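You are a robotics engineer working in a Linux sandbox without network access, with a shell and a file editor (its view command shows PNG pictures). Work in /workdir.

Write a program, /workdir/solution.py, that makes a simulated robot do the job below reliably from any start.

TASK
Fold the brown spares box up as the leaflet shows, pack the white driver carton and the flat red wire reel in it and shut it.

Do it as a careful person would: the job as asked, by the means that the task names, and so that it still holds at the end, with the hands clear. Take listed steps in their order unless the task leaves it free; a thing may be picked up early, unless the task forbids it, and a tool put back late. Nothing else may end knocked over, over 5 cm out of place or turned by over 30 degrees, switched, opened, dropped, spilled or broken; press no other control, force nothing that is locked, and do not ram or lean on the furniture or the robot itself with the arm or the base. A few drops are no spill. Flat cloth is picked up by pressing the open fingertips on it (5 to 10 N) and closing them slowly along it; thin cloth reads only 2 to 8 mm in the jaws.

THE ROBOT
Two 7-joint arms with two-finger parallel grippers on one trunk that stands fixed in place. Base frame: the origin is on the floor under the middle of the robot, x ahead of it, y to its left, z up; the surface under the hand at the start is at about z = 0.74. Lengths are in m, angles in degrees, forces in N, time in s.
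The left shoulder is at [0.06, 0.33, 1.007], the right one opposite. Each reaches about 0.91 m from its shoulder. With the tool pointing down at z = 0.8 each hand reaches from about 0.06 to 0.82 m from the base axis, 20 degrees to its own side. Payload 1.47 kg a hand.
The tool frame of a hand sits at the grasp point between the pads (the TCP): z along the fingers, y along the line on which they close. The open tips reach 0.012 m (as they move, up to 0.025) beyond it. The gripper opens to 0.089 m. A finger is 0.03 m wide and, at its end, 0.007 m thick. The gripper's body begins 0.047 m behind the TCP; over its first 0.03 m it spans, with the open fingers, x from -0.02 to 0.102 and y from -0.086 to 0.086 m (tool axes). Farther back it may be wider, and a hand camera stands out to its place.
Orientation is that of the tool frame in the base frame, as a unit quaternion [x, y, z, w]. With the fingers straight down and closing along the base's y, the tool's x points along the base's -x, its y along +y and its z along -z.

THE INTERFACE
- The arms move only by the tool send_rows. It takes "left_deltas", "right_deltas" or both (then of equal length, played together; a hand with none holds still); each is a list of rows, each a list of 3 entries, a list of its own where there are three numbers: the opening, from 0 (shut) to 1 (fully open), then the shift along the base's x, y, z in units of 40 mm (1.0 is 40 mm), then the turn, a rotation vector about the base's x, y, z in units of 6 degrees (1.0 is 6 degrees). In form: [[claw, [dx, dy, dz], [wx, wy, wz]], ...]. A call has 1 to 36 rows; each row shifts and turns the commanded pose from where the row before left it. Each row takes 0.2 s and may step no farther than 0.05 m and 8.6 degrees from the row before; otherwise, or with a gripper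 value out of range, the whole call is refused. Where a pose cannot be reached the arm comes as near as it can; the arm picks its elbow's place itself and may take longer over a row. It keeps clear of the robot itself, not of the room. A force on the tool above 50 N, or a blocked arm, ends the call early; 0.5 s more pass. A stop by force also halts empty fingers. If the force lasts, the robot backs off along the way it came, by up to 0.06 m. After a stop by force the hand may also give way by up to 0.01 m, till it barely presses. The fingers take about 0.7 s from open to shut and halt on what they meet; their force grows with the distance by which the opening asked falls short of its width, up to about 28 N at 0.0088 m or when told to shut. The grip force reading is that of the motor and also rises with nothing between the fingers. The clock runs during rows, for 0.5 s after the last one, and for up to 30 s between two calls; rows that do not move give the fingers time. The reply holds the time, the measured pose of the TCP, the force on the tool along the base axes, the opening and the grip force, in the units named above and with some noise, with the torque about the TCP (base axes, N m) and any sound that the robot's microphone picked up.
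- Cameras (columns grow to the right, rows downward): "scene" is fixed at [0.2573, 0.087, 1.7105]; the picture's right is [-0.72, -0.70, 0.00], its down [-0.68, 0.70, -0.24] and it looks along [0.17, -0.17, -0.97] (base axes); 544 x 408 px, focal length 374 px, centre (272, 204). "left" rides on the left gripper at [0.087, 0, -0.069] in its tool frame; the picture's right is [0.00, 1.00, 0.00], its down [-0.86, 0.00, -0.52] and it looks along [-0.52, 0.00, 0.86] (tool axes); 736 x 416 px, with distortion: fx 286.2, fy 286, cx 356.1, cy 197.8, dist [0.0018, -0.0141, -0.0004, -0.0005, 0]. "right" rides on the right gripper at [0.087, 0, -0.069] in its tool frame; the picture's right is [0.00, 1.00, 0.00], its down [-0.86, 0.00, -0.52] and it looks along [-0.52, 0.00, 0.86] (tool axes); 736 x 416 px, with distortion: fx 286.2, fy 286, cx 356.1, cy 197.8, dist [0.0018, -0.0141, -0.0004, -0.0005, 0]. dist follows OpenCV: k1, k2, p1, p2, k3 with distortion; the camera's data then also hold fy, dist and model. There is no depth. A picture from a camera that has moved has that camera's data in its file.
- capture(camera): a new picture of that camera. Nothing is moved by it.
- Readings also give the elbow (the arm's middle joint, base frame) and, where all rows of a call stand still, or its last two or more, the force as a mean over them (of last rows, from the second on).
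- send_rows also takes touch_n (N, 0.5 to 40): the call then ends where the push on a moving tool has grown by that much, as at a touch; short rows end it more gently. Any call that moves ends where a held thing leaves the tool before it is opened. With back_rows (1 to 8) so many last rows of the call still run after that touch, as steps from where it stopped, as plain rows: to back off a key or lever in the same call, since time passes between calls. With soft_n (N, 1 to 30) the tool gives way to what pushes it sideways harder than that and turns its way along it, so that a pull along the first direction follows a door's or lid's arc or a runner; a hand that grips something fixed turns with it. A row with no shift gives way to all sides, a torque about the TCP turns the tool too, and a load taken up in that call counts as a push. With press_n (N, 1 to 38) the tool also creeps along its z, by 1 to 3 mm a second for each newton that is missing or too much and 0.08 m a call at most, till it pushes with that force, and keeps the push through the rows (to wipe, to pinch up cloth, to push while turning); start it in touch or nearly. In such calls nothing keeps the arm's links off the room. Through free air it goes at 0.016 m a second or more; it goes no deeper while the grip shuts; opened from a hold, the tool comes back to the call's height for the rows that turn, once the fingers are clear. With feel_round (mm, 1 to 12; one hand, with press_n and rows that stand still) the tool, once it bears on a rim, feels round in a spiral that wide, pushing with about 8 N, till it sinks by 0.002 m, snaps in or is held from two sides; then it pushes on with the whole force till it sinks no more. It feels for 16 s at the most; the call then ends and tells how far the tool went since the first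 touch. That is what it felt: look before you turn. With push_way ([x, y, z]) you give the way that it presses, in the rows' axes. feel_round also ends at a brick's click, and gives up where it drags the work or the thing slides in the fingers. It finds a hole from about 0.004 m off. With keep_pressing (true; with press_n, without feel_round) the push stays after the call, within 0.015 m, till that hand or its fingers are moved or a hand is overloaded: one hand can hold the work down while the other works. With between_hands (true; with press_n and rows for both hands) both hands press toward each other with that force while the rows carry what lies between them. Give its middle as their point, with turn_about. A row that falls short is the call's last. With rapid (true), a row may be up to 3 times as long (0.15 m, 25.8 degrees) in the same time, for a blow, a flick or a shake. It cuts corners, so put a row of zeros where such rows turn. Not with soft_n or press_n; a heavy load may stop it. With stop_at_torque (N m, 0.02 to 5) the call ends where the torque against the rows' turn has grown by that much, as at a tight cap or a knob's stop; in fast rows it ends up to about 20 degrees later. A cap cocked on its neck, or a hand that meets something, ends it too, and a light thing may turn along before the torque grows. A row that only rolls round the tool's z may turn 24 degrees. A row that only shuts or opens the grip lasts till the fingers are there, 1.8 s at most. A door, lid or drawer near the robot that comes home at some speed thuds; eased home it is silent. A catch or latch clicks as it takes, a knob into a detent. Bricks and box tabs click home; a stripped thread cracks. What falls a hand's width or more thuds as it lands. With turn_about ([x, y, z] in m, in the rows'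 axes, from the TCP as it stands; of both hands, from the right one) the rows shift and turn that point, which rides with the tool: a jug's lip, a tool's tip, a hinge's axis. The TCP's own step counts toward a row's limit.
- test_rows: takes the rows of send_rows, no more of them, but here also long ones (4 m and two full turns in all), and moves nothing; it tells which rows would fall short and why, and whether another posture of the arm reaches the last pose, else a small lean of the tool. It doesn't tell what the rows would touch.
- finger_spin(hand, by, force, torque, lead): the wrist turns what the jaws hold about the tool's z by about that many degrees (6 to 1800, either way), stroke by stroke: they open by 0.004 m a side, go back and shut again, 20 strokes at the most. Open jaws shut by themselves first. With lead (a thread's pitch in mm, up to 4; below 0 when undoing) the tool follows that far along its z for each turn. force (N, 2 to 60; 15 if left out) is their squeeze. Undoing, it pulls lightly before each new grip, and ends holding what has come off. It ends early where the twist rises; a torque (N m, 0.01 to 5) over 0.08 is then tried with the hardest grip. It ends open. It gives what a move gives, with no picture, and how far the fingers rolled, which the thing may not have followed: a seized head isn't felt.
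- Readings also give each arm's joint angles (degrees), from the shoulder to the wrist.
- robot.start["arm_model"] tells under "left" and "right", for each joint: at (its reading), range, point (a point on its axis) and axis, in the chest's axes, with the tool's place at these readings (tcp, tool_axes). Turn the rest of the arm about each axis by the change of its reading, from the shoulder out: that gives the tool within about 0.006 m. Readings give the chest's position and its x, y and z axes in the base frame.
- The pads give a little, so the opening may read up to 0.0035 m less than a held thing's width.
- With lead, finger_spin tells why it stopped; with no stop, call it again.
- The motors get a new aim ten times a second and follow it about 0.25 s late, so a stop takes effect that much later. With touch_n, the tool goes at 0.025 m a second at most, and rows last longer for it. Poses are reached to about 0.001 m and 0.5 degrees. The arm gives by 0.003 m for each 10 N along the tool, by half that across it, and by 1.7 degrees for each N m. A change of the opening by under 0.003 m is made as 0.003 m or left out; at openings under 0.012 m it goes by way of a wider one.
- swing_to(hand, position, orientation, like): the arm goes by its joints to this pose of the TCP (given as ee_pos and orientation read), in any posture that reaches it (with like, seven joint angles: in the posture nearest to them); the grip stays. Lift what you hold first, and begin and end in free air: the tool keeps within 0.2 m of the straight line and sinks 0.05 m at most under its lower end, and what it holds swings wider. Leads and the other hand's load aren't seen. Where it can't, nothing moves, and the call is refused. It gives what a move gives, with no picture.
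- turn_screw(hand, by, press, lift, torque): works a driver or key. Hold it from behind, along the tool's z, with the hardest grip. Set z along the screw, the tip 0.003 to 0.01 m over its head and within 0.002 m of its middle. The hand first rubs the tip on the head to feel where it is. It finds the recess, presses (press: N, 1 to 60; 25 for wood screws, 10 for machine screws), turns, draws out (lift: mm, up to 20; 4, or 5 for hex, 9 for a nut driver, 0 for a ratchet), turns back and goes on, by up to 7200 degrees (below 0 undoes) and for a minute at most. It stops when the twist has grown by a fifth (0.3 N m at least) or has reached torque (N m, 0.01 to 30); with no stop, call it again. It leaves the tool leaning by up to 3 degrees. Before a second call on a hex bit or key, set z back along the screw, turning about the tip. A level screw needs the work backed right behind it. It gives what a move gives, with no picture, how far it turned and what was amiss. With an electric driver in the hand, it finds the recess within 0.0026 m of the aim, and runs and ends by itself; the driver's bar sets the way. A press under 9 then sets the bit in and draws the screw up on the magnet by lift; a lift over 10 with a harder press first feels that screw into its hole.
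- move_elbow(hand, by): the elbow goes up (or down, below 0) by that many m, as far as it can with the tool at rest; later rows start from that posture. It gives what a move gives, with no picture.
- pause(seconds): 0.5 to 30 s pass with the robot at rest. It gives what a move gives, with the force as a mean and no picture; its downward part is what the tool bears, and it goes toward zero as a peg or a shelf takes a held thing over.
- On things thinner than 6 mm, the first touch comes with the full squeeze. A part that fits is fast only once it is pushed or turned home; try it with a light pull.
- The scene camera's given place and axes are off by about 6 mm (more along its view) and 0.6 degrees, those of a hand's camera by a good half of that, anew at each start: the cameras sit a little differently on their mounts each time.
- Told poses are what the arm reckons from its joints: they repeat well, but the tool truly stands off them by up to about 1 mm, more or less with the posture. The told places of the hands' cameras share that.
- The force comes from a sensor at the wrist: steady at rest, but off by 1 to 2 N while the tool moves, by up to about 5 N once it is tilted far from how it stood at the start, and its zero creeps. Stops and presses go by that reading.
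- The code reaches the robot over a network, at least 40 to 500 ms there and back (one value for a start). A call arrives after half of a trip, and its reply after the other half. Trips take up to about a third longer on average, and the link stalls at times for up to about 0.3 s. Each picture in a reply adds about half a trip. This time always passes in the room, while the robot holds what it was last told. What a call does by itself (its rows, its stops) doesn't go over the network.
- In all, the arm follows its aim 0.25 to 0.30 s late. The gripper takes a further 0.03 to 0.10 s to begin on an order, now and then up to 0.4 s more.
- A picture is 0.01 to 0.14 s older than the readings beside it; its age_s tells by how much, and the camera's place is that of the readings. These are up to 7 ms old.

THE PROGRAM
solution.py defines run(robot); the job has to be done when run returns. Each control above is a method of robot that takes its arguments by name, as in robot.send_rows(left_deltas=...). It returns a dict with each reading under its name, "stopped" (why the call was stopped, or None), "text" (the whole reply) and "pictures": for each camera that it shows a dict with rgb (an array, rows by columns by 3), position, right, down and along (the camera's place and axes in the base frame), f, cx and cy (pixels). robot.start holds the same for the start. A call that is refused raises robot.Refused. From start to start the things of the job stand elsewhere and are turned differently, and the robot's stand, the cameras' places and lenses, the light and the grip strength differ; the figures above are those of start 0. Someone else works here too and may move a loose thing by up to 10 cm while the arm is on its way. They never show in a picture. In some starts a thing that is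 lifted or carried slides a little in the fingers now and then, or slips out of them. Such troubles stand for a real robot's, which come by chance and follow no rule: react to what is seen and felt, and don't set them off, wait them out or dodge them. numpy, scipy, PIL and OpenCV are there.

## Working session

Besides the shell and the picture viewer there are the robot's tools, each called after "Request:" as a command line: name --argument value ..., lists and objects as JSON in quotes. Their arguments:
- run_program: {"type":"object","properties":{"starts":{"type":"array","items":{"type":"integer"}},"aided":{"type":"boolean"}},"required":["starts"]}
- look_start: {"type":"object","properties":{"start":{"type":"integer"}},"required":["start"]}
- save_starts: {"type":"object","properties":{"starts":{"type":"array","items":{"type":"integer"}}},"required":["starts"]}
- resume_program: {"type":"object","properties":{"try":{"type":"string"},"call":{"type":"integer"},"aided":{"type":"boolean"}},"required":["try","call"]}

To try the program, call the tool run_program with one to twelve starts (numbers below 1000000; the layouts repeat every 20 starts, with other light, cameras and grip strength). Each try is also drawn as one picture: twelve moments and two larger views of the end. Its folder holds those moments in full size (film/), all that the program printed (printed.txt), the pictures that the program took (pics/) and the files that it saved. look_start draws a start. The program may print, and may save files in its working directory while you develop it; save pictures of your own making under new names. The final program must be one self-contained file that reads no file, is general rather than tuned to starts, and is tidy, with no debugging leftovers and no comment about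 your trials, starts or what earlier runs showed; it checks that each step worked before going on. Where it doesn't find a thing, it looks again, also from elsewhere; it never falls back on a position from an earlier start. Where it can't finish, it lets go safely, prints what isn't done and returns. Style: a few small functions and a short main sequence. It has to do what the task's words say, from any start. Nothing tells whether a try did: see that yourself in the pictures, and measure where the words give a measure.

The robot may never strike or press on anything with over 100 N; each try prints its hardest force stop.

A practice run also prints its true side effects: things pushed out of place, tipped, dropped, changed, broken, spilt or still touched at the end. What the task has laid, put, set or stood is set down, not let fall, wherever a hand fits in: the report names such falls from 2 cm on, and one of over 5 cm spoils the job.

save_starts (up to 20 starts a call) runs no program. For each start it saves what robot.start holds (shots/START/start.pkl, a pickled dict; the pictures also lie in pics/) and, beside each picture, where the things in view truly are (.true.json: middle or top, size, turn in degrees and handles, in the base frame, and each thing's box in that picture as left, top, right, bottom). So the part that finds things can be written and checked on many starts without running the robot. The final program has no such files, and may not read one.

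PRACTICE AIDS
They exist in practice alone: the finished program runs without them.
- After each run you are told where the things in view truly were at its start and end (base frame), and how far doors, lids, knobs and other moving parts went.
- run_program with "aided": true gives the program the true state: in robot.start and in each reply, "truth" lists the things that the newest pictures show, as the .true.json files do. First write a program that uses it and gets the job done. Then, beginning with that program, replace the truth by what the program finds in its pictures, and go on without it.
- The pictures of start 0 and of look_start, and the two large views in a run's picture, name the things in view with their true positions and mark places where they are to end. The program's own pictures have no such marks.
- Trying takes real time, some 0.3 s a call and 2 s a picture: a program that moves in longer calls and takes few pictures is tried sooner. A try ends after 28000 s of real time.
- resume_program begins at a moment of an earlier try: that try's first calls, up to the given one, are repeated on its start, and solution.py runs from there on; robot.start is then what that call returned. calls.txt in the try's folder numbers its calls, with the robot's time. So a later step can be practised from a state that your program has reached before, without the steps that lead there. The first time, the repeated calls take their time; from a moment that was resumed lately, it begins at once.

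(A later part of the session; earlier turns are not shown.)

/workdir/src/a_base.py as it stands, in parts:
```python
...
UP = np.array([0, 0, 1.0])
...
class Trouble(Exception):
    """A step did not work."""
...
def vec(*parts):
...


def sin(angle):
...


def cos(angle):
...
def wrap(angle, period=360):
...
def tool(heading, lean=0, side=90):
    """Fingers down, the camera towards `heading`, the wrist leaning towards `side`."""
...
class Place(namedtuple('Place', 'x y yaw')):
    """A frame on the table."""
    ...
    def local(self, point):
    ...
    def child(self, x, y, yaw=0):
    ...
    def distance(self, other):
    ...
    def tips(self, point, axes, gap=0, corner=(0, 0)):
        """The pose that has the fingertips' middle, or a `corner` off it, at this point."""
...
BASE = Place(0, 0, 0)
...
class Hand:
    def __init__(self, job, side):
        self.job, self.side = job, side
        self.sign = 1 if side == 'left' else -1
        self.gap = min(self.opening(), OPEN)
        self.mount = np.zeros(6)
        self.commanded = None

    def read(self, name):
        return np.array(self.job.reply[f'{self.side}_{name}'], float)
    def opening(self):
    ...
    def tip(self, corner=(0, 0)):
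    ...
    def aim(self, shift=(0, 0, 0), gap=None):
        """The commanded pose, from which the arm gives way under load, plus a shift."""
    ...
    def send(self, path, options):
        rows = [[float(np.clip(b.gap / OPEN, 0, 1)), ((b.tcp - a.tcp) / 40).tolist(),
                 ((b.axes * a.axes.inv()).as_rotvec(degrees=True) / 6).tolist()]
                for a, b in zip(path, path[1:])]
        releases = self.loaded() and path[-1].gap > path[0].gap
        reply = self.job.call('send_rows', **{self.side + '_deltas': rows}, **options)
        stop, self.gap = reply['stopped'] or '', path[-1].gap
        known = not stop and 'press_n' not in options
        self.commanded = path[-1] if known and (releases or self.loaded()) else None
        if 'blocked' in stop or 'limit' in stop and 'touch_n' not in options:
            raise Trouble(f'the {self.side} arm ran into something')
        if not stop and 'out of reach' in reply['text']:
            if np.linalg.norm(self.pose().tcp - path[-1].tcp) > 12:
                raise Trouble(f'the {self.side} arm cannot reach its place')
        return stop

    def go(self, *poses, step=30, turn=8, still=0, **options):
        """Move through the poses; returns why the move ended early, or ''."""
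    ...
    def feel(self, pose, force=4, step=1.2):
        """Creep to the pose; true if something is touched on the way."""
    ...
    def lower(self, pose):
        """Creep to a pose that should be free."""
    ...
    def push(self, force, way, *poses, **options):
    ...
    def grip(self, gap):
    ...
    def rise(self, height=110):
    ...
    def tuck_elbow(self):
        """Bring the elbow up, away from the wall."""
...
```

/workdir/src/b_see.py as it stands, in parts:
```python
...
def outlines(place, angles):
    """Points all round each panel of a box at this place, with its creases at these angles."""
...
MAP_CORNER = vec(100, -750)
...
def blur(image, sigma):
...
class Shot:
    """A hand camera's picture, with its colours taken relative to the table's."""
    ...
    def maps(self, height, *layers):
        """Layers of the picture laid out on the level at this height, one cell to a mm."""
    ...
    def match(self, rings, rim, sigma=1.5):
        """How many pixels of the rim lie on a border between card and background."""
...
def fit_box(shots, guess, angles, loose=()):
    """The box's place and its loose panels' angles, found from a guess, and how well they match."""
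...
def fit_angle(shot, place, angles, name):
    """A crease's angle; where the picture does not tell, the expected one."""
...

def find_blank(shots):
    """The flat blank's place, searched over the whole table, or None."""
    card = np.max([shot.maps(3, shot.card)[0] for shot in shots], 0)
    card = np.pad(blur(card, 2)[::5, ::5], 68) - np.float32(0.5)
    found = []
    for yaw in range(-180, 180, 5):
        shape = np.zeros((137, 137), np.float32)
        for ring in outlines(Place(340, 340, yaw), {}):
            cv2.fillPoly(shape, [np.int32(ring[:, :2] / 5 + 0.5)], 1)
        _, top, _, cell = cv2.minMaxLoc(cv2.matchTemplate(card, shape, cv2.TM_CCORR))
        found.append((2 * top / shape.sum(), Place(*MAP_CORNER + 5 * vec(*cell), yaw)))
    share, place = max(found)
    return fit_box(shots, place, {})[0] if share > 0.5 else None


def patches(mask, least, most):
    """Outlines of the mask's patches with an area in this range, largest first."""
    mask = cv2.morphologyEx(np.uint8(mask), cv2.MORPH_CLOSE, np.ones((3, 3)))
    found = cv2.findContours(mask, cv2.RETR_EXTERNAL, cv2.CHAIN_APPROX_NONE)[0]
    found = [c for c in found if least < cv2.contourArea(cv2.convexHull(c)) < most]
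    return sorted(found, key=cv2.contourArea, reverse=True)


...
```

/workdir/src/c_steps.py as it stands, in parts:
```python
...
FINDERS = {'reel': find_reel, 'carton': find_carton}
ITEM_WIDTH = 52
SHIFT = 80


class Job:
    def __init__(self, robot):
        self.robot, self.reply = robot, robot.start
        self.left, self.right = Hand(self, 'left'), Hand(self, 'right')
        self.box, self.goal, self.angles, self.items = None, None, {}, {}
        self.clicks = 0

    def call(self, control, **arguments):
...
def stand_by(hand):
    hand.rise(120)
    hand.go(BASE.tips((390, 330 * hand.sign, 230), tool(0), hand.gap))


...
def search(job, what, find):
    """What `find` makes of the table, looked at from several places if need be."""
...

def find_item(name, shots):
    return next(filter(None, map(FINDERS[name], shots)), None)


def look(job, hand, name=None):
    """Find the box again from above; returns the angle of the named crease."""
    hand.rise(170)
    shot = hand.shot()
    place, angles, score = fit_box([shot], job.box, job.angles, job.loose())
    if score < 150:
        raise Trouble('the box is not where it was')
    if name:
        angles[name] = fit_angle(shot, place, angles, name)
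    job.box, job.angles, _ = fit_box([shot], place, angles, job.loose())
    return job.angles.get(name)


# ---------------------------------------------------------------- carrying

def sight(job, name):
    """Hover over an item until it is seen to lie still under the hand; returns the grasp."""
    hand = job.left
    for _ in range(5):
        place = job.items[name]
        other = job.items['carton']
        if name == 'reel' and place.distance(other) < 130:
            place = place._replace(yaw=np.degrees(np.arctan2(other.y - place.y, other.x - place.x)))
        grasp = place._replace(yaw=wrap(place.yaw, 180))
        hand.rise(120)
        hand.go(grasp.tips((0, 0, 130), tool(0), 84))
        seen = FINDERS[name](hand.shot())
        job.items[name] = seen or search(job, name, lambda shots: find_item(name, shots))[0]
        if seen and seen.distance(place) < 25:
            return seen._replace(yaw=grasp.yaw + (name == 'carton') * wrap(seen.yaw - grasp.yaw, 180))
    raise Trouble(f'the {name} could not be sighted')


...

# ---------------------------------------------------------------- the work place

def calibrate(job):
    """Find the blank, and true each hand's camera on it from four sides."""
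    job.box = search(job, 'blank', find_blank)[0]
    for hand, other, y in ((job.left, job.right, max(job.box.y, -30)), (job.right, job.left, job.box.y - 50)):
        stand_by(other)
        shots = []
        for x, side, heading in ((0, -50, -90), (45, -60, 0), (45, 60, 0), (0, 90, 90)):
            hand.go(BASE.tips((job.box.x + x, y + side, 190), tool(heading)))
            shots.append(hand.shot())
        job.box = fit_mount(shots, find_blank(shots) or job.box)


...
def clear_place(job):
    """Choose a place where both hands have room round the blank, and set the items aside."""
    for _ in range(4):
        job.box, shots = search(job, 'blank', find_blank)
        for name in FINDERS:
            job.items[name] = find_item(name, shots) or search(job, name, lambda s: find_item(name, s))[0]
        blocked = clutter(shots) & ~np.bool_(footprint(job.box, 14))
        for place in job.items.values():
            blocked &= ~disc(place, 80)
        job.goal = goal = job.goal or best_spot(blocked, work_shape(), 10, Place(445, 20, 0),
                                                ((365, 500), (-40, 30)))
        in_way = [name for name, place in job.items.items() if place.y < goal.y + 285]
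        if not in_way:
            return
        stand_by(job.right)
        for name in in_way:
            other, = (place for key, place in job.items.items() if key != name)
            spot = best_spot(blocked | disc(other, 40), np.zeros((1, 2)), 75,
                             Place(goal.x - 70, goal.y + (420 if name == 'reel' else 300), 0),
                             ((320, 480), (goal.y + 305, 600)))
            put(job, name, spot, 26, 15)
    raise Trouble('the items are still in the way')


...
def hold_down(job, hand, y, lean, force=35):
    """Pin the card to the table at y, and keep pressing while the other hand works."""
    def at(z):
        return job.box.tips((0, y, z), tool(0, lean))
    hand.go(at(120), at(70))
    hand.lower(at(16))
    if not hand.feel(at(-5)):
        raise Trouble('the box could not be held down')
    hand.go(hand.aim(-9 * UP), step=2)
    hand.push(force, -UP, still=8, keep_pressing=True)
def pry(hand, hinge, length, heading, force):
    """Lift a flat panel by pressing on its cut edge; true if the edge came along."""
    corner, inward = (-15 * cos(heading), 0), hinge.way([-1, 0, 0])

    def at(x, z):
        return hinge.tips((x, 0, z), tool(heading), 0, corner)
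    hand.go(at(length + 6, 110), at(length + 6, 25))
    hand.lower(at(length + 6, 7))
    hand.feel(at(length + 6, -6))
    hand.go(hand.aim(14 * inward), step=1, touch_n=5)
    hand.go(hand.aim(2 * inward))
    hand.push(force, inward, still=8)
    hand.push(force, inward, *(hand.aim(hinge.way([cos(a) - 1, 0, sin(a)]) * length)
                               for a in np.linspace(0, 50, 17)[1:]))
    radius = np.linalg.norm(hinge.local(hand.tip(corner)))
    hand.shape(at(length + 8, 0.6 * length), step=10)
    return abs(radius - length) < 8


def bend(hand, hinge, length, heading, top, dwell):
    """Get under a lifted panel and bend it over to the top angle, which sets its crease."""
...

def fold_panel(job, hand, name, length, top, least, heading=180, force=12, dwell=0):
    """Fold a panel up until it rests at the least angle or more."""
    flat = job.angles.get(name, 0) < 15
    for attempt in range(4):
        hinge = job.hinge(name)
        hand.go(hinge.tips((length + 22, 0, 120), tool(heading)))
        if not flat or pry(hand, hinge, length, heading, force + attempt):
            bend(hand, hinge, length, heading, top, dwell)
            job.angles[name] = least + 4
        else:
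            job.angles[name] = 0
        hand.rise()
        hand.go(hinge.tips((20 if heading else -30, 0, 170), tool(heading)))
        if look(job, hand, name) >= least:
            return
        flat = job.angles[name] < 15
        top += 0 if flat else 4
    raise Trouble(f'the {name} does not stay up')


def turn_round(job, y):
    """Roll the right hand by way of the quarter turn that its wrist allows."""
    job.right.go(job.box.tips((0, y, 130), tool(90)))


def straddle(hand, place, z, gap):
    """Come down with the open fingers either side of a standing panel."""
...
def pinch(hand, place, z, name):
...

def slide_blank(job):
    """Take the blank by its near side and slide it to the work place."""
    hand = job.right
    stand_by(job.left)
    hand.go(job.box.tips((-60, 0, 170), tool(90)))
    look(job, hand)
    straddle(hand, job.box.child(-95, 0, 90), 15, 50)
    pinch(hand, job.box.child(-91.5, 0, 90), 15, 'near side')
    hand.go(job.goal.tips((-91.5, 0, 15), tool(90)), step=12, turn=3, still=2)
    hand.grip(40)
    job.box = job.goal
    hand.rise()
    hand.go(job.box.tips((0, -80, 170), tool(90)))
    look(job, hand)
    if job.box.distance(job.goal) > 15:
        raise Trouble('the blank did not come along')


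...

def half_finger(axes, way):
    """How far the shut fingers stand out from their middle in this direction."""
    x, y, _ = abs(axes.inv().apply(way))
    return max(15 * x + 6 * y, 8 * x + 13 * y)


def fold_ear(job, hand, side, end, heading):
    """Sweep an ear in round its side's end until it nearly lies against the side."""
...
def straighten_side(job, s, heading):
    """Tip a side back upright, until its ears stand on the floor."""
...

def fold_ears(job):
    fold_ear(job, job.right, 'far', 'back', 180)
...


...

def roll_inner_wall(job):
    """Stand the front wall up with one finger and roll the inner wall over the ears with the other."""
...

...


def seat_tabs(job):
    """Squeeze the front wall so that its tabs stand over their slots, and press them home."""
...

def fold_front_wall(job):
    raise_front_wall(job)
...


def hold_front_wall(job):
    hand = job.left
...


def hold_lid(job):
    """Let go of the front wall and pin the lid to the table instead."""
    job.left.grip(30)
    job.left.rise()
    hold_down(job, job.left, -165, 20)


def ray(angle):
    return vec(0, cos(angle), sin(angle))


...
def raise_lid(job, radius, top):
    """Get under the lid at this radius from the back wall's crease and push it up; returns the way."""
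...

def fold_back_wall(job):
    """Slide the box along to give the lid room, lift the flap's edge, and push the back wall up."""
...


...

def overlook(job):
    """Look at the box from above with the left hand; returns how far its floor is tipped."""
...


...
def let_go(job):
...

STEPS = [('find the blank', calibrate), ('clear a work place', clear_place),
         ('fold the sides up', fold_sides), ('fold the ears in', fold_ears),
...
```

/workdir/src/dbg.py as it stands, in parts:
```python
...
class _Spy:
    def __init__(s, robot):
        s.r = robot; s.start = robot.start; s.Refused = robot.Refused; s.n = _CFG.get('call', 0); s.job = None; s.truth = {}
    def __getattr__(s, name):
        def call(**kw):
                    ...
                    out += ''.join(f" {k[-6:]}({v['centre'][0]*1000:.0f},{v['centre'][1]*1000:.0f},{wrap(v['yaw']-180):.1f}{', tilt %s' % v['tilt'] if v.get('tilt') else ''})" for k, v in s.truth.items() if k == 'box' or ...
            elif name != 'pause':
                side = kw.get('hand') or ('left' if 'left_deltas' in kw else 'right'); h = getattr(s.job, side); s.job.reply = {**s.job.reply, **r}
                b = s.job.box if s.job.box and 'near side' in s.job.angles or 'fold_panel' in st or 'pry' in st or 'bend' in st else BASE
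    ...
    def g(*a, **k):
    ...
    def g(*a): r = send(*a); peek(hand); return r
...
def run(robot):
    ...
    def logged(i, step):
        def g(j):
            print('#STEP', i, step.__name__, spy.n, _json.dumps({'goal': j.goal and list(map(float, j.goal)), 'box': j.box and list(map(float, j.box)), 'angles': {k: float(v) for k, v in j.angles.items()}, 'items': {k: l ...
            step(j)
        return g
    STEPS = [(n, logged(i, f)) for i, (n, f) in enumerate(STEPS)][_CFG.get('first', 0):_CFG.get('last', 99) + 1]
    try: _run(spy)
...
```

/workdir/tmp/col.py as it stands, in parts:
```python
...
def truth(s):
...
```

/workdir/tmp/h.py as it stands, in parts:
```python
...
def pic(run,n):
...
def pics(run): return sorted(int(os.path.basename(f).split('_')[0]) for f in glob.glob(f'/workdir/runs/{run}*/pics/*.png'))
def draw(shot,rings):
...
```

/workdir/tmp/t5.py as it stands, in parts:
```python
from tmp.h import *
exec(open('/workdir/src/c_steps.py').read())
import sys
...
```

View /workdir/tmp/m.png

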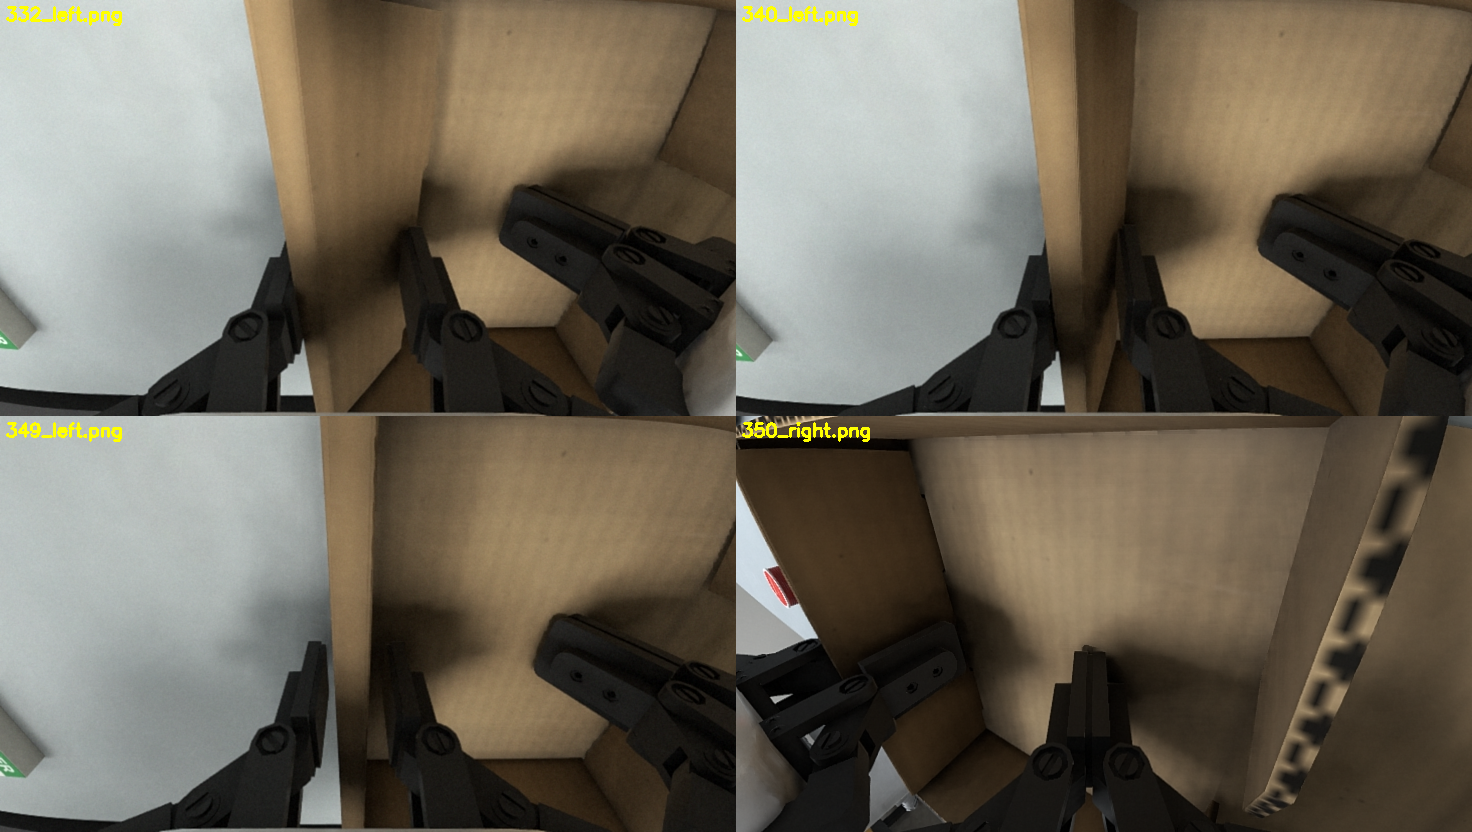

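```bash
cd /workdir && cat tmp/h.py; ls runs/057_start7/pics | sed -n '1,12p;200,206p'; cat runs/057_start7/pics/$(ls runs/057_start7/pics | grep json | sed -n 100p) | head -c 700; nproc; df -h . | tail -1
```

```text
import json,glob,os
exec(open('/workdir/src/a_base.py').read()+open('/workdir/src/b_see.py').read())
np.set_printoptions(precision=1,suppress=True,linewidth=200)
def pic(run,n):
    f=glob.glob(f'/workdir/runs/{run}*/pics/{n:03d}_*.png')[0]; c=json.load(open(f[:-4]+'.json')); c['rgb']=cv2.imread(f)[:,:,::-1].copy(); return c
def pics(run): return sorted(int(os.path.basename(f).split('_')[0]) for f in glob.glob(f'/workdir/runs/{run}*/pics/*.png'))
def draw(shot,rings):
    im=shot.picture['rgb'][:,:,::-1].copy(); x,y=shot.pixels(rings)
    for a,b in zip(x,y): cv2.polylines(im,[np.int32(np.c_[a,b]*16)],False,(255,0,0),1,cv2.LINE_AA,4)
    return im
def top(m): return np.ascontiguousarray(np.swapaxes(m,0,1)[::-1,::-1])
000_left.json
000_left.png
000_right.json
000_right.png
000_scene.json
000_scene.png
010_left.json
010_left.png
013_right.json
013_right.png
019_left.json
019_left.png
2
/dev/vda        252G  2.0G   80G   3% /cat: runs/057_start7/pics/: Is a directory
```

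```bash
cd /workdir && cat > tmp/t7.py <<'E'
exec(open('/workdir/tmp/h.py').read())
import re
for run in ('057_start7','057_start19','057_start16'):
    log=open(f'/workdir/runs/{run}/printed.txt').read().split('\n')
    shots=[l for l in log if re.match(r'\s+\d+ shot',l) and 'TRUE' in l]
    ns=[n for n in pics(run) if n>0]
    i=[k for k,l in enumerate(shots) if 'wt=5' in l][0]
    st=json.loads([l for l in log if l.startswith('#STEP 4')][0].split(' ',4)[4])
    print(run,len(shots),len(ns),shots[i], np.array(st['box']))
    shot=Shot(pic(run,ns[i]),np.array(st['mounts'][0]))
    ang={**st['angles'],'wall top':54}; g=Place(*st['box'])
    for loose,extra in ((('near side','far side'),{}),(('near side','far side','wall top'),{}),(('near side','far side','wall top','inner wall'),{'inner wall':4})):
        p,a,s=fit_box([shot],g,{**ang,**extra},loose); print(np.array(p),{k:round(a[k],1) for k in loose},round(s))
    if run=='057_start7': cv2.imwrite('/workdir/tmp/m.png',cv2.resize(draw(shot,outlines(p,a)),None,fx=1.6,fy=1.6))
E
python3 tmp/t7.py
```

```text
057_start7 43 43    260 shot<look TRUE iw=4.9 fs=85 ns=86 wt=54.7 box(375,8,0.0) [371.6  10.6  -0.7]
[373.4   3.6  -0.4] {'near side': np.float64(85.6), 'far side': np.float64(84.5)} 615
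[373.3   8.3  -0.3] {'near side': np.float64(85.6), 'far side': np.float64(84.4), 'wall top': np.float64(59.1)} 766
[373.4   8.3  -0.3] {'near side': np.float64(85.6), 'far side': np.float64(84.5), 'wall top': np.float64(55.1), 'inner wall': np.float64(4.5)} 765
057_start19 43 43    236 shot<look TRUE iw=2.1 fs=86 ns=83 wt=56.0 box(472,5,-1.0) [468.4   5.2  -1.2]
[470.4  -0.9  -1.3] {'near side': np.float64(82.6), 'far side': np.float64(84.9)} 677
[470.5   2.8  -1.3] {'near side': np.float64(82.7), 'far side': np.float64(85.0), 'wall top': np.float64(58.2)} 808
[470.5   2.7  -1.3] {'near side': np.float64(82.7), 'far side': np.float64(85.0), 'wall top': np.float64(54.6), 'inner wall': np.float64(3.9)} 806
057_start16 40 40    238 shot<look TRUE iw=5.6 fs=85 ns=82 wt=53.8 box(370,-36,0.0) [366.2 -32.6  -0.5]
[366.9 -38.9  -0.3] {'near side': np.float64(82.0), 'far side': np.float64(84.7)} 589
[366.9 -34.1  -0.3] {'near side': np.float64(82.3), 'far side': np.float64(84.8), 'wall top': np.float64(59.2)} 740
[366.8 -34.   -0.3] {'near side': np.float64(82.4), 'far side': np.float64(84.7), 'wall top': np.float64(55.3), 'inner wall': np.float64(4.4)} 739
```

View /workdir/tmp/m.png

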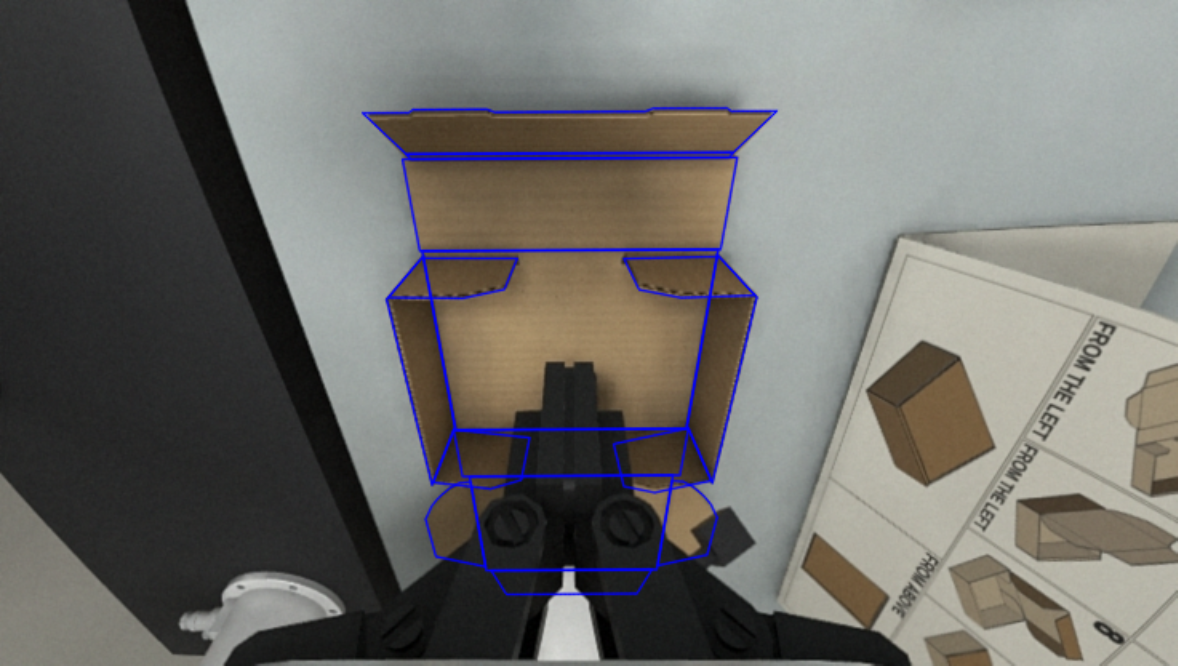

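```bash
cd /workdir && for r in 057_start7 057_start16 057_start19; do echo $r; ./lp $r . 900 | awk '/#STEP 3/,/#STEP 5/' | grep -E 'fit_box|push l|pry l|TRUE|pinch|roll' | awk '/roll/{c++; if(c<3||c>6) next} {print}' | sed 's/TRUE.*box/box/' | cut -c1-90 | tail -n +13 | head -17; done
```

```text
057_start7
245 pry l [ 0.1 211.6 25.7] F[-0.4 -0.3 0.1] g0.0
248 pry l [ 0. 208.6 0.4] F[0. 0. 0.3] g0.0 STOP touch
249 pry l [ 0.2 206.9 0. ] F[0.4 1.9 0.3] g0.0
250 push l [ 0. 206.6 0.1] F[-0.2 12.9 2.2] g0.0
251 push l [ 0.2 190.2 45.9] F[-1.5 7.6 3.3] g0.0
252 pry l [ 0.3 212.1 35.5] F[-0. 0.1 0.2] g0.0
260 shot box(375,8,0.0)
* fit_box (373.4,3.6,-0.4) 615 ns=86 fs=85
* fit_box (373.2,3.5,-0.4) 617 ns=86 fs=84
263 pinch l [ -0.1 137.1 23.7] F[1.2 6.6 1.3] g2.6
270 roll_inner_wall l [ 0. 59.1 59.2] F[-0.7 6.6 4.4] g48.8
271 roll_inner_wall l [ 0.2 58. 55.2] F[-1.4 8. 6.9] g48.8
272 roll_inner_wall l [ 0.5 57.4 50.9] F[-1.5 10. 8.9] g50.5
273 roll_inner_wall l [ 0.7 57.8 45.9] F[-3.7 13.5 17.7] g51.2
057_start16
223 pry l [ -0.7 211.6 24.6] F[-0. 0.1 -0.7] g0.0
226 pry l [ 0.1 207.5 -0.4] F[ 0.1 0. -1. ] g0.0 STOP touch
227 pry l [ 0.2 205.5 0. ] F[-0. 0.2 -0.7] g0.0
228 push l [ 0. 204.5 -0.4] F[ 0.4 12.6 2.4] g0.0
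229 push l [ 0.4 188.4 45.3] F[-0.7 7.6 2.6] g0.0
230 pry l [ -0.7 211.6 35.8] F[-0.2 0.3 -0.9] g0.0
238 shot box(370,-36,0.0)
* fit_box (366.9,-38.9,-0.3) 589 ns=82 fs=85
* fit_box (367.0,-39.0,-0.3) 591 ns=82 fs=85
241 pinch l [ -0.3 136.2 24.8] F[-0. 5.1 0.7] g3.2
248 roll_inner_wall l [-0.2 58.3 57.6] F[-0.4 2.7 -0.1] g47.9
249 roll_inner_wall l [ 0.5 56.8 55.3] F[-2.2 5.2 6.4] g49.1
250 roll_inner_wall l [ 0.5 55.8 51.4] F[-2.4 7.3 9.9] g51.7
251 roll_inner_wall l [ 0.9 55.5 46.7] F[-4.7 10.6 18.7] g52.9
057_start19
221 pry l [ -0.1 211.1 25.7] F[0.7 0. 0.4] g0.0
224 pry l [ 0. 211.8 -0.3] F[0.5 0.4 0.4] g0.0 STOP touch
225 pry l [ -0.1 209.2 -0.6] F[0.9 0.2 1.2] g0.0
226 push l [ -0.3 207.7 -0.6] F[-0.8 12.7 2.8] g0.0
227 push l [ 0.3 190. 44.7] F[-1.6 7.7 3.4] g0.0
228 pry l [ 0.1 209.9 36.8] F[0.3 0.2 0.2] g0.0
236 shot box(472,5,-1.0)
* fit_box (470.4,-0.9,-1.3) 677 ns=83 fs=85
* fit_box (470.3,-0.9,-1.3) 678 ns=83 fs=85
239 pinch l [ -0.1 138. 24.2] F[0.3 5.9 1.8] g2.9
246 roll_inner_wall l [ 1.2 59.9 58.8] F[-0.2 5. 2.1] g48.6
247 roll_inner_wall l [ 1.3 58.4 55.8] F[-2.4 5.9 6. ] g49.9
248 roll_inner_wall l [ 1.6 58. 51.8] F[-4.2 10. 11.9] g50.6
249 roll_inner_wall l [ 1.7 57.7 48.5] F[-7.8 12.1 22. ] g52.5
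```

```bash
cd /workdir && ./lp 057_start7 . 900 | awk '/#STEP 1/,/#STEP 2/' | grep -E 'TRUE|sight|best|STOP|grip l' | sed 's/TRUE.*carton/carton/' | cut -c1-110; ./lp 057_start19 . 900 | awk '/#STEP 8/,/#STEP 9/' | sed 's/TRUE.*box/box/' | cut -c1-130; ./lp 057_start19 . 900 | awk '/#STEP 6/,/#STEP 7/' | grep -B8 -A3 'pry False' | cut -c1-130
```

```text
42 grip l [439.7 179.9 310.5] F[ 0. -0.1 -0.1] g0.0
48 shot carton(329,162,-14.0) e reel(417,160,92.0)
50 shot carton(329,162,-14.0) e reel(417,160,92.0)
* best_spot (369.0,12.0,0.0)
* best_spot (320.0,433.0,0.0)
54 sight l [418.7 158.9 129.3] F[-0.2 -0.4 0.1] g84.8
56 shot carton(329,162,-14.0) e reel(417,160,92.0)
* sight reel (416.0,159.0,-0.8)
59 grip l [415.6 159.3 2.6] F[0. 0. 0.4] g42.2
60 grip l [415.6 159.3 7.4] F[-0.1 -0.2 0.2] g68.3
63 sight l [415.6 158.8 129.7] F[0. 0. 0.] g84.5
65 shot carton(329,162,-14.0) e reel(383,80,99.0)
67 sight l [383. 80.4 130.4] F[-0.2 0.1 0.1] g84.5
69 shot carton(329,162,-14.0) e reel(383,80,99.0)
* sight reel (381.0,79.0,-57.6)
72 grip l [380.8 78.6 3.9] F[0. 0.2 0.2] g51.5
78 feel l [320.6 431.7 4.2] F[0.2 0.1 0.5] g51.5 STOP touch
79 grip l [320.5 431.5 7.7] F[0.1 0. 0. ] g68.3
82 sight l [320.1 432. 130. ] F[ 0. -0.3 0.1] g84.5
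84 shot carton(329,162,-14.0) e reel(321,432,156.0)
* sight reel (320.0,431.0,0.0)
* best_spot (320.0,317.0,0.0)
86 sight l [330.8 159.7 130.2] F[0.2 0. 0.1] g84.5
88 shot carton(329,162,-14.0) e reel(321,432,156.0)
* sight carton (328.5,160.6,-14.4)
91 grip l [328.9 161.8 3.3] F[-0.2 -0.1 0.2] g51.2
97 feel l [321.1 317.1 3.5] F[-0.2 -0.2 1.5] g51.2 STOP touch
98 grip l [321.1 317.1 7. ] F[ 0.1 -0.1 0.1] g68.3
101 sight l [319.9 317.7 130.3] F[ 0. -0.1 -0.1] g84.5
103 shot carton(321,317,1.0) e reel(321,432,156.0)
* sight carton (320.5,316.8,0.0)
107 grip l [440.3 179.7 309.8] F[-0.1 -0.2 -0.1] g0.0
113 shot carton(321,317,1.0) e reel(321,432,156.0)
115 shot carton(321,317,1.0) e reel(321,432,156.0)
#STEP 8 pack 426
428 sight l [-93.7 228.9 130.6] F[0.5 0.3 0.6] g83.5
430 shot box(474,82,1.0) carton(379,313,0.0) e reel(398,429,79.0)
* sight carton (378.5,310.8,0.0)
431 carry l [-93.9 228.8 78.3] F[0.5 0.3 0.7] g83.5
432 feel l [-93.8 229. 11.4] F[0.5 0.1 0.7] g83.5
433 grip l [-93.7 228.9 3.7] F[ 0.7 -0.1 0.7] g51.2
434 carry l [-93.8 228.9 25.9] F[ 0.3 -0.1 0.2] g51.2
435 carry l [-35.1 149.2 25.9] F[ 0.5 -0.1 0.2] g51.2
436 carry l [-35.6 151.7 75.8] F[0.1 0.1 0.3] g51.2
437 carry l [-34.5 -1.4 75.6] F[0.1 0.3 0.5] g51.2
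438 carry l [-34.3 0.7 26.6] F[ 0.5 -0.3 0.3] g51.2
439 feel l [-34.4 0.5 6.7] F[0.1 0.1 1.1] g51.2 STOP touch
440 grip l [-34.4 0.5 10.1] F[ 0.4 -0.1 0.7] g67.8
443 sight l [-35.4 -0.1 129.9] F[ 0.2 -0. 0.7] g83.8
445 shot box(475,82,1.0) carton(440,82,0.0) e reel(398,429,79.0)
* sight carton (437.0,80.3,0.0)
447 sight l [-74.4 346. 130.5] F[ 0.6 -0.3 0.6] g83.8
449 shot box(475,82,1.0) carton(440,82,0.0) e reel(398,429,79.0)
* sight reel (396.0,426.0,0.0)
450 carry l [-75.8 344.5 77.9] F[0.4 0.2 0.9] g83.8
451 feel l [-76.1 343.3 11.8] F[ 0.5 -0.2 0.7] g83.8
452 grip l [-76.2 343.4 3.8] F[ 0.4 -0.1 1.3] g51.2
453 carry l [-75.6 345. 25.8] F[ 0.3 -0. 0.2] g51.2
454 carry l [ 31. 168.8 23.8] F[ 0.2 -0. 0.8] g42.2 STOP left
455 carry l [ 42.9 151.4 25.7] F[ 0.1 -0.5 0.7] g42.2
456 grip l [ 42.9 151.3 30.5] F[ 0.3 -0.4 0.5] g68.5
459 sight l [-76.2 343.7 130.4] F[0.2 0.2 0.3] g84.5
461 shot box(475,82,1.0) carton(440,82,0.0) e reel(469,308,81.0)
463 sight l [ -6.4 225.2 130.3] F[ 0.1 -0. 0.4] g84.5
465 shot box(475,82,1.0) carton(440,82,0.0) e reel(469,308,81.0)
* sight reel (467.0,306.0,0.0)
466 carry l [ -6.2 224.4 78.1] F[ 0.2 -0.2 -0.1] g84.5
467 feel l [ -5.8 223.5 12.2] F[0.3 0.2 0.6] g84.5
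468 grip l [ -5.8 223.4 3.7] F[ 0.6 -0. 0.9] g51.2
469 carry l [ -5.8 223.7 26.4] F[ 0.8 -0.1 0.1] g51.2
470 carry l [ 42.4 150. 25.7] F[0.4 0.1 0.4] g51.2
471 carry l [ 41.1 150.5 76.1] F[0.2 0.1 0.3] g51.2
472 carry l [42.9 -0.7 76.3] F[ 0.6 -0. 0.3] g51.2
473 carry l [41.5 -0.4 25.7] F[ 0.4 -0.3 0.2] g51.2
474 feel l [41.7 -0.1 6.8] F[ 0.1 -0. 0.7] g51.2 STOP touch
475 grip l [41.8 -0.1 10.3] F[ 0.3 -0.1 0.5] g68.5
478 sight l [ 41.8 0.4 130.5] F[ 0.3 -0.1 0.4] g84.5
480 shot box(475,82,1.0) carton(440,82,0.0) e reel(518,82,81.0)
* sight reel (515.0,80.0,1.6)
#STEP 9 shut_lid 480
361 pry r [-156. -208.8 25.2] F[-0.2 -0. 0.4] g0.0
362 feel r [-155.3 -210.6 7.5] F[-0.1 0.1 0.3] g0.0
363 feel r [-154.8 -210.4 0.7] F[-0.3 0.1 0.4] g0.0 STOP touch
364 pry r [-155.1 -210.2 0.6] F[-0.3 -0.1 0.1] g0.0 STOP touch
365 pry r [-153. -209.9 0.5] F[-0.3 -0.1 0.2] g0.0
366 push r [-146.6 -211.3 0.4] F[-11.1 -0.1 5. ] g0.0
367 push r [-108.5 -210.4 36.5] F[-0.3 -0.2 0. ] g0.0
368 pry r [-158.1 -210.2 28.3] F[-0.4 -0.1 0.5] g0.0
* pry False
371 fold_panel r [-106.9 -211.2 169.9] F[-0.2 -0.1 0.4] g0.0
374 shot TRUE bw=28 fw=90 iw=91.6 fbe=84 fs=89 fl=62 nw=7 ns=89 wt=87.6 box(475,72,0.0, tilt 28)
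* fit_box (475.6,84.3,0.4) 433 f=31
```

```bash
cd /workdir && ./lg 057_start7 ' E-' 12 | cut -c1-130; cp -r src tmp/src_058 && python3 - <<'E'
p='src/b_see.py'; s=open(p).read()
a=s.index("def find_blank(shots):"); b=s.index("def patches(")
s=s[:a]+'''def find_box(shots, angles):
    """The place of the box, folded to these angles, searched over the whole table; or None."""
    card = np.max([shot.maps(3, shot.card)[0] for shot in shots], 0)
    card = np.pad(blur(card, 2)[::5, ::5], 68) - np.float32(0.5)
    found = []
    for yaw in range(-180, 180, 5):
        shape = np.zeros((137, 137), np.float32)
        for ring in outlines(Place(340, 340, yaw), angles):
            cv2.fillPoly(shape, [np.int32(ring[:, :2] / 5 + 0.5)], 1)
        _, top, _, cell = cv2.minMaxLoc(cv2.matchTemplate(card, shape, cv2.TM_CCORR))
        found.append((2 * top / shape.sum(), Place(*MAP_CORNER + 5 * vec(*cell), yaw)))
    fits = [fit_box(shots, place, angles) for share, place in sorted(found)[-3:] if share > 0.5]
    return max(fits, key=lambda fit: fit[2])[0] if fits else None


'''+s[b:]
open(p,'w').write(s)

p='src/c_steps.py'; s=open(p).read()
def rep(a,b,n=1):
    global s
    assert s.count(a)>=1,a
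    s=s.replace(a,b)
def between(a,b,new):
    global s
    i=s.index(a); j=s.index(b,i); s=s[:i]+new+s[j:]
rep("        self.clicks = 0\n","        self.clicks, self.pin, self.edge = 0, None, None\n")
rep("    hand.go(BASE.tips((390, 330 * hand.sign, 230), tool(0), hand.gap))\n","    hand.go(BASE.tips((430, 330 * hand.sign, 230), tool(0), hand.gap))\n    hand.tuck_elbow()\n")
rep('''def find_item(name, shots):
    return next(filter(None, map(FINDERS[name], shots)), None)
''','''def search_box(job):
    job.box, shots = search(job, 'box', lambda shots: find_box(shots, job.angles))
    return shots


def find_item(name, shots):
    return next(filter(None, map(FINDERS[name], shots)), None)


def search_item(job, name):
    return search(job, name, lambda shots: find_item(name, shots))[0]
''')
rep("seen or search(job, name, lambda shots: find_item(name, shots))[0]","seen or search_item(job, name)")
rep("find_item(name, shots) or search(job, name, lambda s: find_item(name, s))[0]","find_item(name, shots) or search_item(job, name)")
rep("    job.box = search(job, 'blank', find_blank)[0]\n","    search_box(job)\n")
rep("find_blank(shots) or job.box","find_box(shots, {}) or job.box")
rep("        job.box, shots = search(job, 'blank', find_blank)\n","        shots = search_box(job)\n")
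rep("((365, 500), (-40, 30))","((365, 500), (0, 30))")
between("def look(job","# ---------------------------------------------------------------- carrying",'''def look(job, hand, name):
    """Find the box again from above; returns the angle of the named crease."""
    hand.rise(170)
    shot = hand.shot()
    place, angles, score = fit_box([shot], job.box, job.angles, job.loose())
    if score < 150:
        raise Trouble('the box is not where it was')
    angles[name] = fit_angle(shot, place, {name: 0, **angles}, name)
    job.box, job.angles, _ = fit_box([shot], place, angles, {name, *job.loose()})
    return job.angles[name]


''')
between("def sight(job","# ---------------------------------------------------------------- the work place",'''def sight(job, name, twist):
    """Hover over an item until it is seen to lie still under the hand; returns the grasp."""
    hand = job.left
    for _ in range(5):
        place, carton = job.items[name], job.items['carton']
        if name == 'reel':
            bearing = np.degrees(np.arctan2(carton.y - place.y, carton.x - place.x))
            place = place._replace(yaw=twist + (bearing if place.distance(carton) < 130 else 0))
        grasp = place._replace(yaw=wrap(place.yaw, 180))
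        hand.rise(120)
        hand.go(grasp.tips((0, 0, 130), tool(0), 84))
        seen = FINDERS[name](hand.shot())
        job.items[name] = seen or search_item(job, name)
        if seen and seen.distance(place) < 25:
            turn = wrap(seen.yaw - grasp.yaw, 180) if name == 'carton' else 0
            return seen._replace(yaw=grasp.yaw + turn)
    raise Trouble(f'the {name} could not be sighted')


def carry(job, name, grasp, goal, height):
    """Pick an item up, take it to the goal and set it down; if that fails, bring it back."""
    hand = job.left

    def at(place, z, gap=ITEM_WIDTH - 10):
        return place.tips((0, 0, z), tool(0), ITEM_WIDTH)._replace(gap=gap)

    def held():
        return abs(hand.opening() - ITEM_WIDTH) < 5
    hand.go(at(grasp, 70, 84))
    if hand.feel(at(grasp, 4, 84), 8, step=3):
        return
    hand.grip(ITEM_WIDTH - 10)
    before = goal.child(0, 150) if height > 40 and goal.distance(grasp) > 180 else grasp
    try:
        for pose in (at(grasp, 26), at(before, 26), at(before, height), at(goal, height)):
            if held():
                hand.go(pose, step=25)
        if held():
            hand.lower(at(goal, 22))
            job.items[name] = goal
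    except Trouble:
        hand.rise(height)
        hand.go(at(grasp, height), at(grasp, 26), step=15)
        raise
    finally:
        if held():
            hand.feel(hand.aim(-hand.tip()[2] * UP))
        hand.grip(ITEM_WIDTH + 16)


def put(job, name, goal, height, margin):
    """Bring an item to the goal and see that it lies there."""
    for twist in (0, 0, 0, 45, -45, 90, 0):
        grasp = sight(job, name, twist)
        askew = abs(wrap(grasp.yaw - goal.yaw, 180)) if name == 'carton' else 0
        if max(grasp.distance(goal), askew) < margin:
            return
        carry(job, name, grasp, goal, height)
    raise Trouble(f'the {name} could not be moved')


''')
rep('''        return job.box.tips((0, y, z), tool(0, lean))
    hand.go(at(120), at(70))
''','''        return job.box.tips((0, y, z), tool(0, lean))
    if hand.pressing:
        return
    hand.rise()
    hand.go(at(120), at(70))
''')
rep("self.clicks, self.pin, self.edge = 0, None, None","self.clicks, self.edge = 0, None")
rep('''    hand.push(force, inward, still=8)
''','''    hand.push(force, inward, still=8)
    hand.job.edge = hand.tip(corner)
''')
between("def fold_panel(","def turn_round",'''def fold_panel(job, hand, name, length, top, least, heading=180, force=12, dwell=0):
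    """Fold a panel up until it is seen to rest at the least angle or more."""
    for attempt in range(7):
        hand.rise()
        hand.go(job.hinge(name).tips((20 if heading else -30, 0, 170), tool(heading)))
        angle = look(job, hand, name)
        if angle >= least:
            return
        hinge = job.hinge(name)
        hand.go(hinge.tips((length + 22, 0, 120), tool(heading)))
        if angle > 12 or pry(hand, hinge, length, heading, force + attempt % 3):
            bend(hand, hinge, length, heading, top + (4 if angle > least - 15 else 0), dwell)
            job.angles[name] = least + 4
    raise Trouble(f'the {name} does not stay up')


''')
between("def slide_blank(","def half_finger",'''def fold_near_side(job):
    stand_by(job.right)
    hold_down(job, job.left, 62, 30)
    fold_panel(job, job.right, 'near side', 55, 138, 80, force=14, dwell=20)


def slide_blank(job):
    """Take the blank by its near side and slide it to the work place."""
    hand = job.right
    stand_by(job.left)
    hand.go(job.box.tips((-60, 0, 170), tool(90)))
    look(job, hand, 'near side')
    straddle(hand, job.box.child(-95, 0, 90), 15, 50)
    pinch(hand, job.box.child(-91.5, 0, 90), 15, 'near side')
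    hand.go(job.goal.tips((-91.5, 0, 15), tool(90)), step=12, turn=3, still=2)
    hand.grip(40)
    job.box = job.goal
    hand.rise()
    hand.go(job.box.tips((0, -80, 170), tool(90)))
    look(job, hand, 'near side')
    if job.box.distance(job.goal) > 15:
        raise Trouble('the blank did not come along')


def turn_outward(job):
    """Pin the blank with the left hand and roll the right one round for the far side."""
    if not job.left.pressing:
        turn_round(job, -130)
        job.right.go(job.box.tips((80, -130, 170), tool(180)))
        hold_down(job, job.left, 62, 30)


def fold_far_side(job):
    turn_outward(job)
    fold_panel(job, job.right, 'far side', 55, 138, 80, force=14, dwell=20)


''')
between("def fold_ears(","def roll_inner_wall",'''def fold_back_ears(job):
    turn_outward(job)
    fold_ear(job, job.right, 'far', 'back', 180)
    turn_round(job, -140)
    fold_ear(job, job.right, 'near', 'back', 0)


def hold_floor(job):
    """Change over: the right hand pins the floor and the left one is free to work."""
    if not job.right.pressing:
        job.right.go(job.box.tips((0, -150, 170), tool(0, -30)))
        job.left.rise()
        job.left.go(job.box.tips((0, 170, 140), tool(45)))
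        hold_down(job, job.right, -20, -30, 30)


def fold_front_ears(job):
    hold_floor(job)
    for side, s, heading in (('far', 1, 125), ('near', -1, 45)):
        fold_ear(job, job.left, side, 'front', heading)
        straighten_side(job, s, heading)


def raise_front_wall(job):
    """Crease the inner wall, and by it as a handle lift the front wall."""
    hand = job.left
    hold_floor(job)
    job.edge = None
    fold_panel(job, hand, 'wall top', 59, 125, 53, heading=0)
    if job.edge is not None:
        job.box = job.box.child(0, np.clip(job.box.local(job.edge)[1] - FELT_EDGE, -3, 3))
    straddle(hand, job.box.child(0, 150), 25, 70)
    pinch(hand, job.box.child(0, 134), 25, 'inner wall')
    hand.go(*(job.box.tips((0, 80 + 54 * cos(a), 25 + 50 * sin(a)), tool(0))
              for a in np.linspace(7.5, 75, 10)), step=8, still=2)
    hand.shape(hand.aim(job.box.way([0, 25, 0]), 80), step=5, still=2)
    hand.rise(125)
    job.angles['front wall'] = 34


''')
rep("SHIFT = 80\n","SHIFT = 80\nFELT_EDGE = 192.3\n")
between("def fold_front_wall(","def hold_front_wall",'''def lock_front_wall(job):
    hold_floor(job)
    for _ in range(4):
        if job.clicks >= 2:
            job.angles.update({'near side': 90, 'far side': 90, 'front wall': 90,
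                               'wall top': 88, 'inner wall': 92})
            return
        roll_inner_wall(job)
        seat_tabs(job)
    raise Trouble('the tabs did not click into their slots')


''')
between("def hold_lid(","def ray(",'''def hold_lid(job):
    """Pin the lid to the table with the left hand."""
    if not job.left.pressing:
        job.left.grip(30)
        hold_down(job, job.left, -165, 20)


''')
between("def fold_back_wall(","def overlook(",'''def lift_flap(job):
    """Slide the box along to give the lid room, and lift the flap's edge off the table."""
    job.right.rise()
    job.right.go(job.box.tips((0, -250, 150), tool(0)))
    hold_front_wall(job)
    job.box = job.goal.child(0, SHIFT)
    job.left.go(job.box.tips((0, 73, 17), tool(0), 10)._replace(gap=0), step=10, turn=3)
    hold_lid(job)
    fold_panel(job, job.right, 'flap', 46, 60, 18, heading=0)


def fold_back_wall(job):
    """Push the back wall up by the lid, which sets its crease, and let it down again."""
    hold_front_wall(job)
    way = raise_lid(job, 226, 96)
    for pose in (*way[-4:3:-3], way[0]):
        job.right.go(pose, step=20)
        job.right.tuck_elbow()
    job.angles['back wall'] = 26


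def fold_wings(job):
    hold_lid(job)
    job.angles.update({'floor': 26, 'back wall': 0})
    fold_panel(job, job.right, 'flap', 46, 120, 50, heading=0)
    job.right.go(job.box.tips((-110, -250, 170), tool(0)))
    fold_panel(job, job.right, 'near wing', 47.5, 166, 82)
    turn_round(job, -310)
    fold_panel(job, job.right, 'far wing', 47.5, 166, 82)
    turn_round(job, -310)


''')
rep("down=27","down=26.5")
s=s[:s.index("STEPS = [")]+'''def attempt(job, step):
    """Do a step; after a trouble, let go, find the box again and try anew."""
    for _ in range(2):
        try:
            return step(job)
        except (Trouble, job.robot.Refused) as reason:
            print(f'Trying again: {reason}.')
            let_go(job)
            search_box(job)
    return step(job)


STEPS = [calibrate, clear_place, fold_near_side, slide_blank, fold_far_side, fold_back_ears,
         fold_front_ears, raise_front_wall, lock_front_wall, lift_flap, fold_back_wall,
         fold_wings, right_box, pack, shut_lid]


def run(robot):
    job = Job(robot)
    for index, step in enumerate(STEPS):
        try:
            attempt(job, step)
        except (Trouble, robot.Refused) as reason:
            left_over = ', '.join(step.__name__.replace('_', ' ') for step in STEPS[index:])
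            print(f'Stopped: {reason}. Not done: {left_over}.')
            break
    else:
        print('The box is folded, packed and shut.')
    let_go(job)
'''
open(p,'w').write(s)

p='src/a_base.py'; s=open(p).read()
rep("        self.commanded = None\n\n    def read","        self.commanded, self.pressing = None, False\n\n    def read")
rep("        known = not stop and","        self.pressing = 'keep_pressing' in options and not stop\n        known = not stop and")
open(p,'w').write(s)

p='src/dbg.py'; s=open(p).read()
rep("    STEPS = [(n, logged(i, f)) for i, (n, f) in enumerate(STEPS)]","    STEPS = [logged(i, f) for i, f in enumerate(STEPS)]")
rep("            step(j)\n        return g","            step(j)\n        g.__name__ = step.__name__\n        return g")
rep("'gaps': [","'clicks': j.clicks, 'pressing': [j.left.pressing, j.right.pressing], 'gaps': [")
rep("        return j\n","            j.clicks = st.get('clicks', 0); j.left.pressing, j.right.pressing = st.get('pressing', (False, False))\n        return j\n")
rep("            elif name != 'pause':\n","""                    for k, v in s.truth.items():
                        if 'leaflet' in k or 'shirt' in k:
                            c = np.array(v['centre']) * 1000; o = s.seen.setdefault(k, c)
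                            if np.linalg.norm(c - o) > 1.5: out += f' MOVED {k[-7:]} {c - o}'; s.seen[k] = c
                if s.job.box and 'look' in st + ['look'] * ('shut_lid' in st):
                    import pickle; pic = dict(r['pictures'][kw['camera']]); pic['rgb'] = cv2.imencode('.png', np.uint8(pic['rgb']))[1]
                    with open('looks.pkl', 'ab') as f: pickle.dump((s.n, st, pic, getattr(s.job, kw['camera']).mount.copy(), tuple(s.job.box), dict(s.job.angles), _sys._getframe(3).f_locals.get('name'), s.truth), f)
            elif name != 'pause':
""")
rep("s.truth = {}\n","s.truth = {}; s.seen = {}\n")
open(p,'w').write(s)
E
sed -i 's/STEPS = \[("exp", exp)\]\\ndef let_go(job): pass/STEPS = [exp]\\ndef let_go(job): pass\\ndef attempt(job, step): step(job)/' ex; grep -n STEPS ex; ./bd; python3 -m pyflakes solution.py 2>&1 | head; grep -n "job.clicks" src/c_steps.py
```

```text
== runs/057_start7
4 rise<survey r [ 426.6 -179.6 310.9] F[-0.1 0.2 0.1] g88.8 q[ 83 -27 -48 116 -20 82 -139] E-437
5 swing<survey r [ 434.2 -180. 320.2] F[0. 0.1 0.2] g88.8 q[ 28 -36 0 142 -18 48 37] E-393
45 swing<survey r [ 439.9 -180.4 310. ] F[ 0.1 0.1 -0.1] g0.0 q[ 29 -36 0 142 -18 49 37] E-395
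110 swing<survey r [ 439.7 -179.7 309.9] F[0.6 0. 0.2] g0.0 q[ 28 -36 0 142 -18 49 37] E-392
409 fold_wings r [-150.3 -269.2 119.3] F[ 0.3 0.1 -0.2] g0.0 q[ 33 -48 10 169 8 58 35] E-426
10:src+='\ndef exp(job):\n    L, R = job.left, job.right\n'+textwrap.indent(sys.stdin.read(),'    ')+'\nSTEPS = [exp]\ndef let_go(job): pass\ndef attempt(job, step): step(job)\n'
python3.13: No module named pyflakes
425:        if job.clicks >= 2:
```

```bash
cd /workdir && sed -i "/job.right.go(job.box.tips((-110, -250, 170), tool(0)))/d" src/c_steps.py && ./bd && cat > sm <<'E'
#!/bin/bash
# summary of runs with this prefix
cd /workdir; for d in runs/$1*; do r=$(basename $d); echo "== $r $(grep -o '^#STEP [0-9]* [a-z_]* [0-9]*' $d/printed.txt | awk '{printf "%s:%s ", $2, $4}')"
./lg $r 'Stopped|Trying|folded|blocked|limit|short|E-4[3-9]|Error|False|MOVED|lifted|carry.*left the' 40 | grep -v '^==' | grep -v 'rise<survey' | sed 's/TRUE.*MOVED/MOVED/' | cut -c1-${2:-170}; done
E
chmod +x sm
```

```text
(no output)
```

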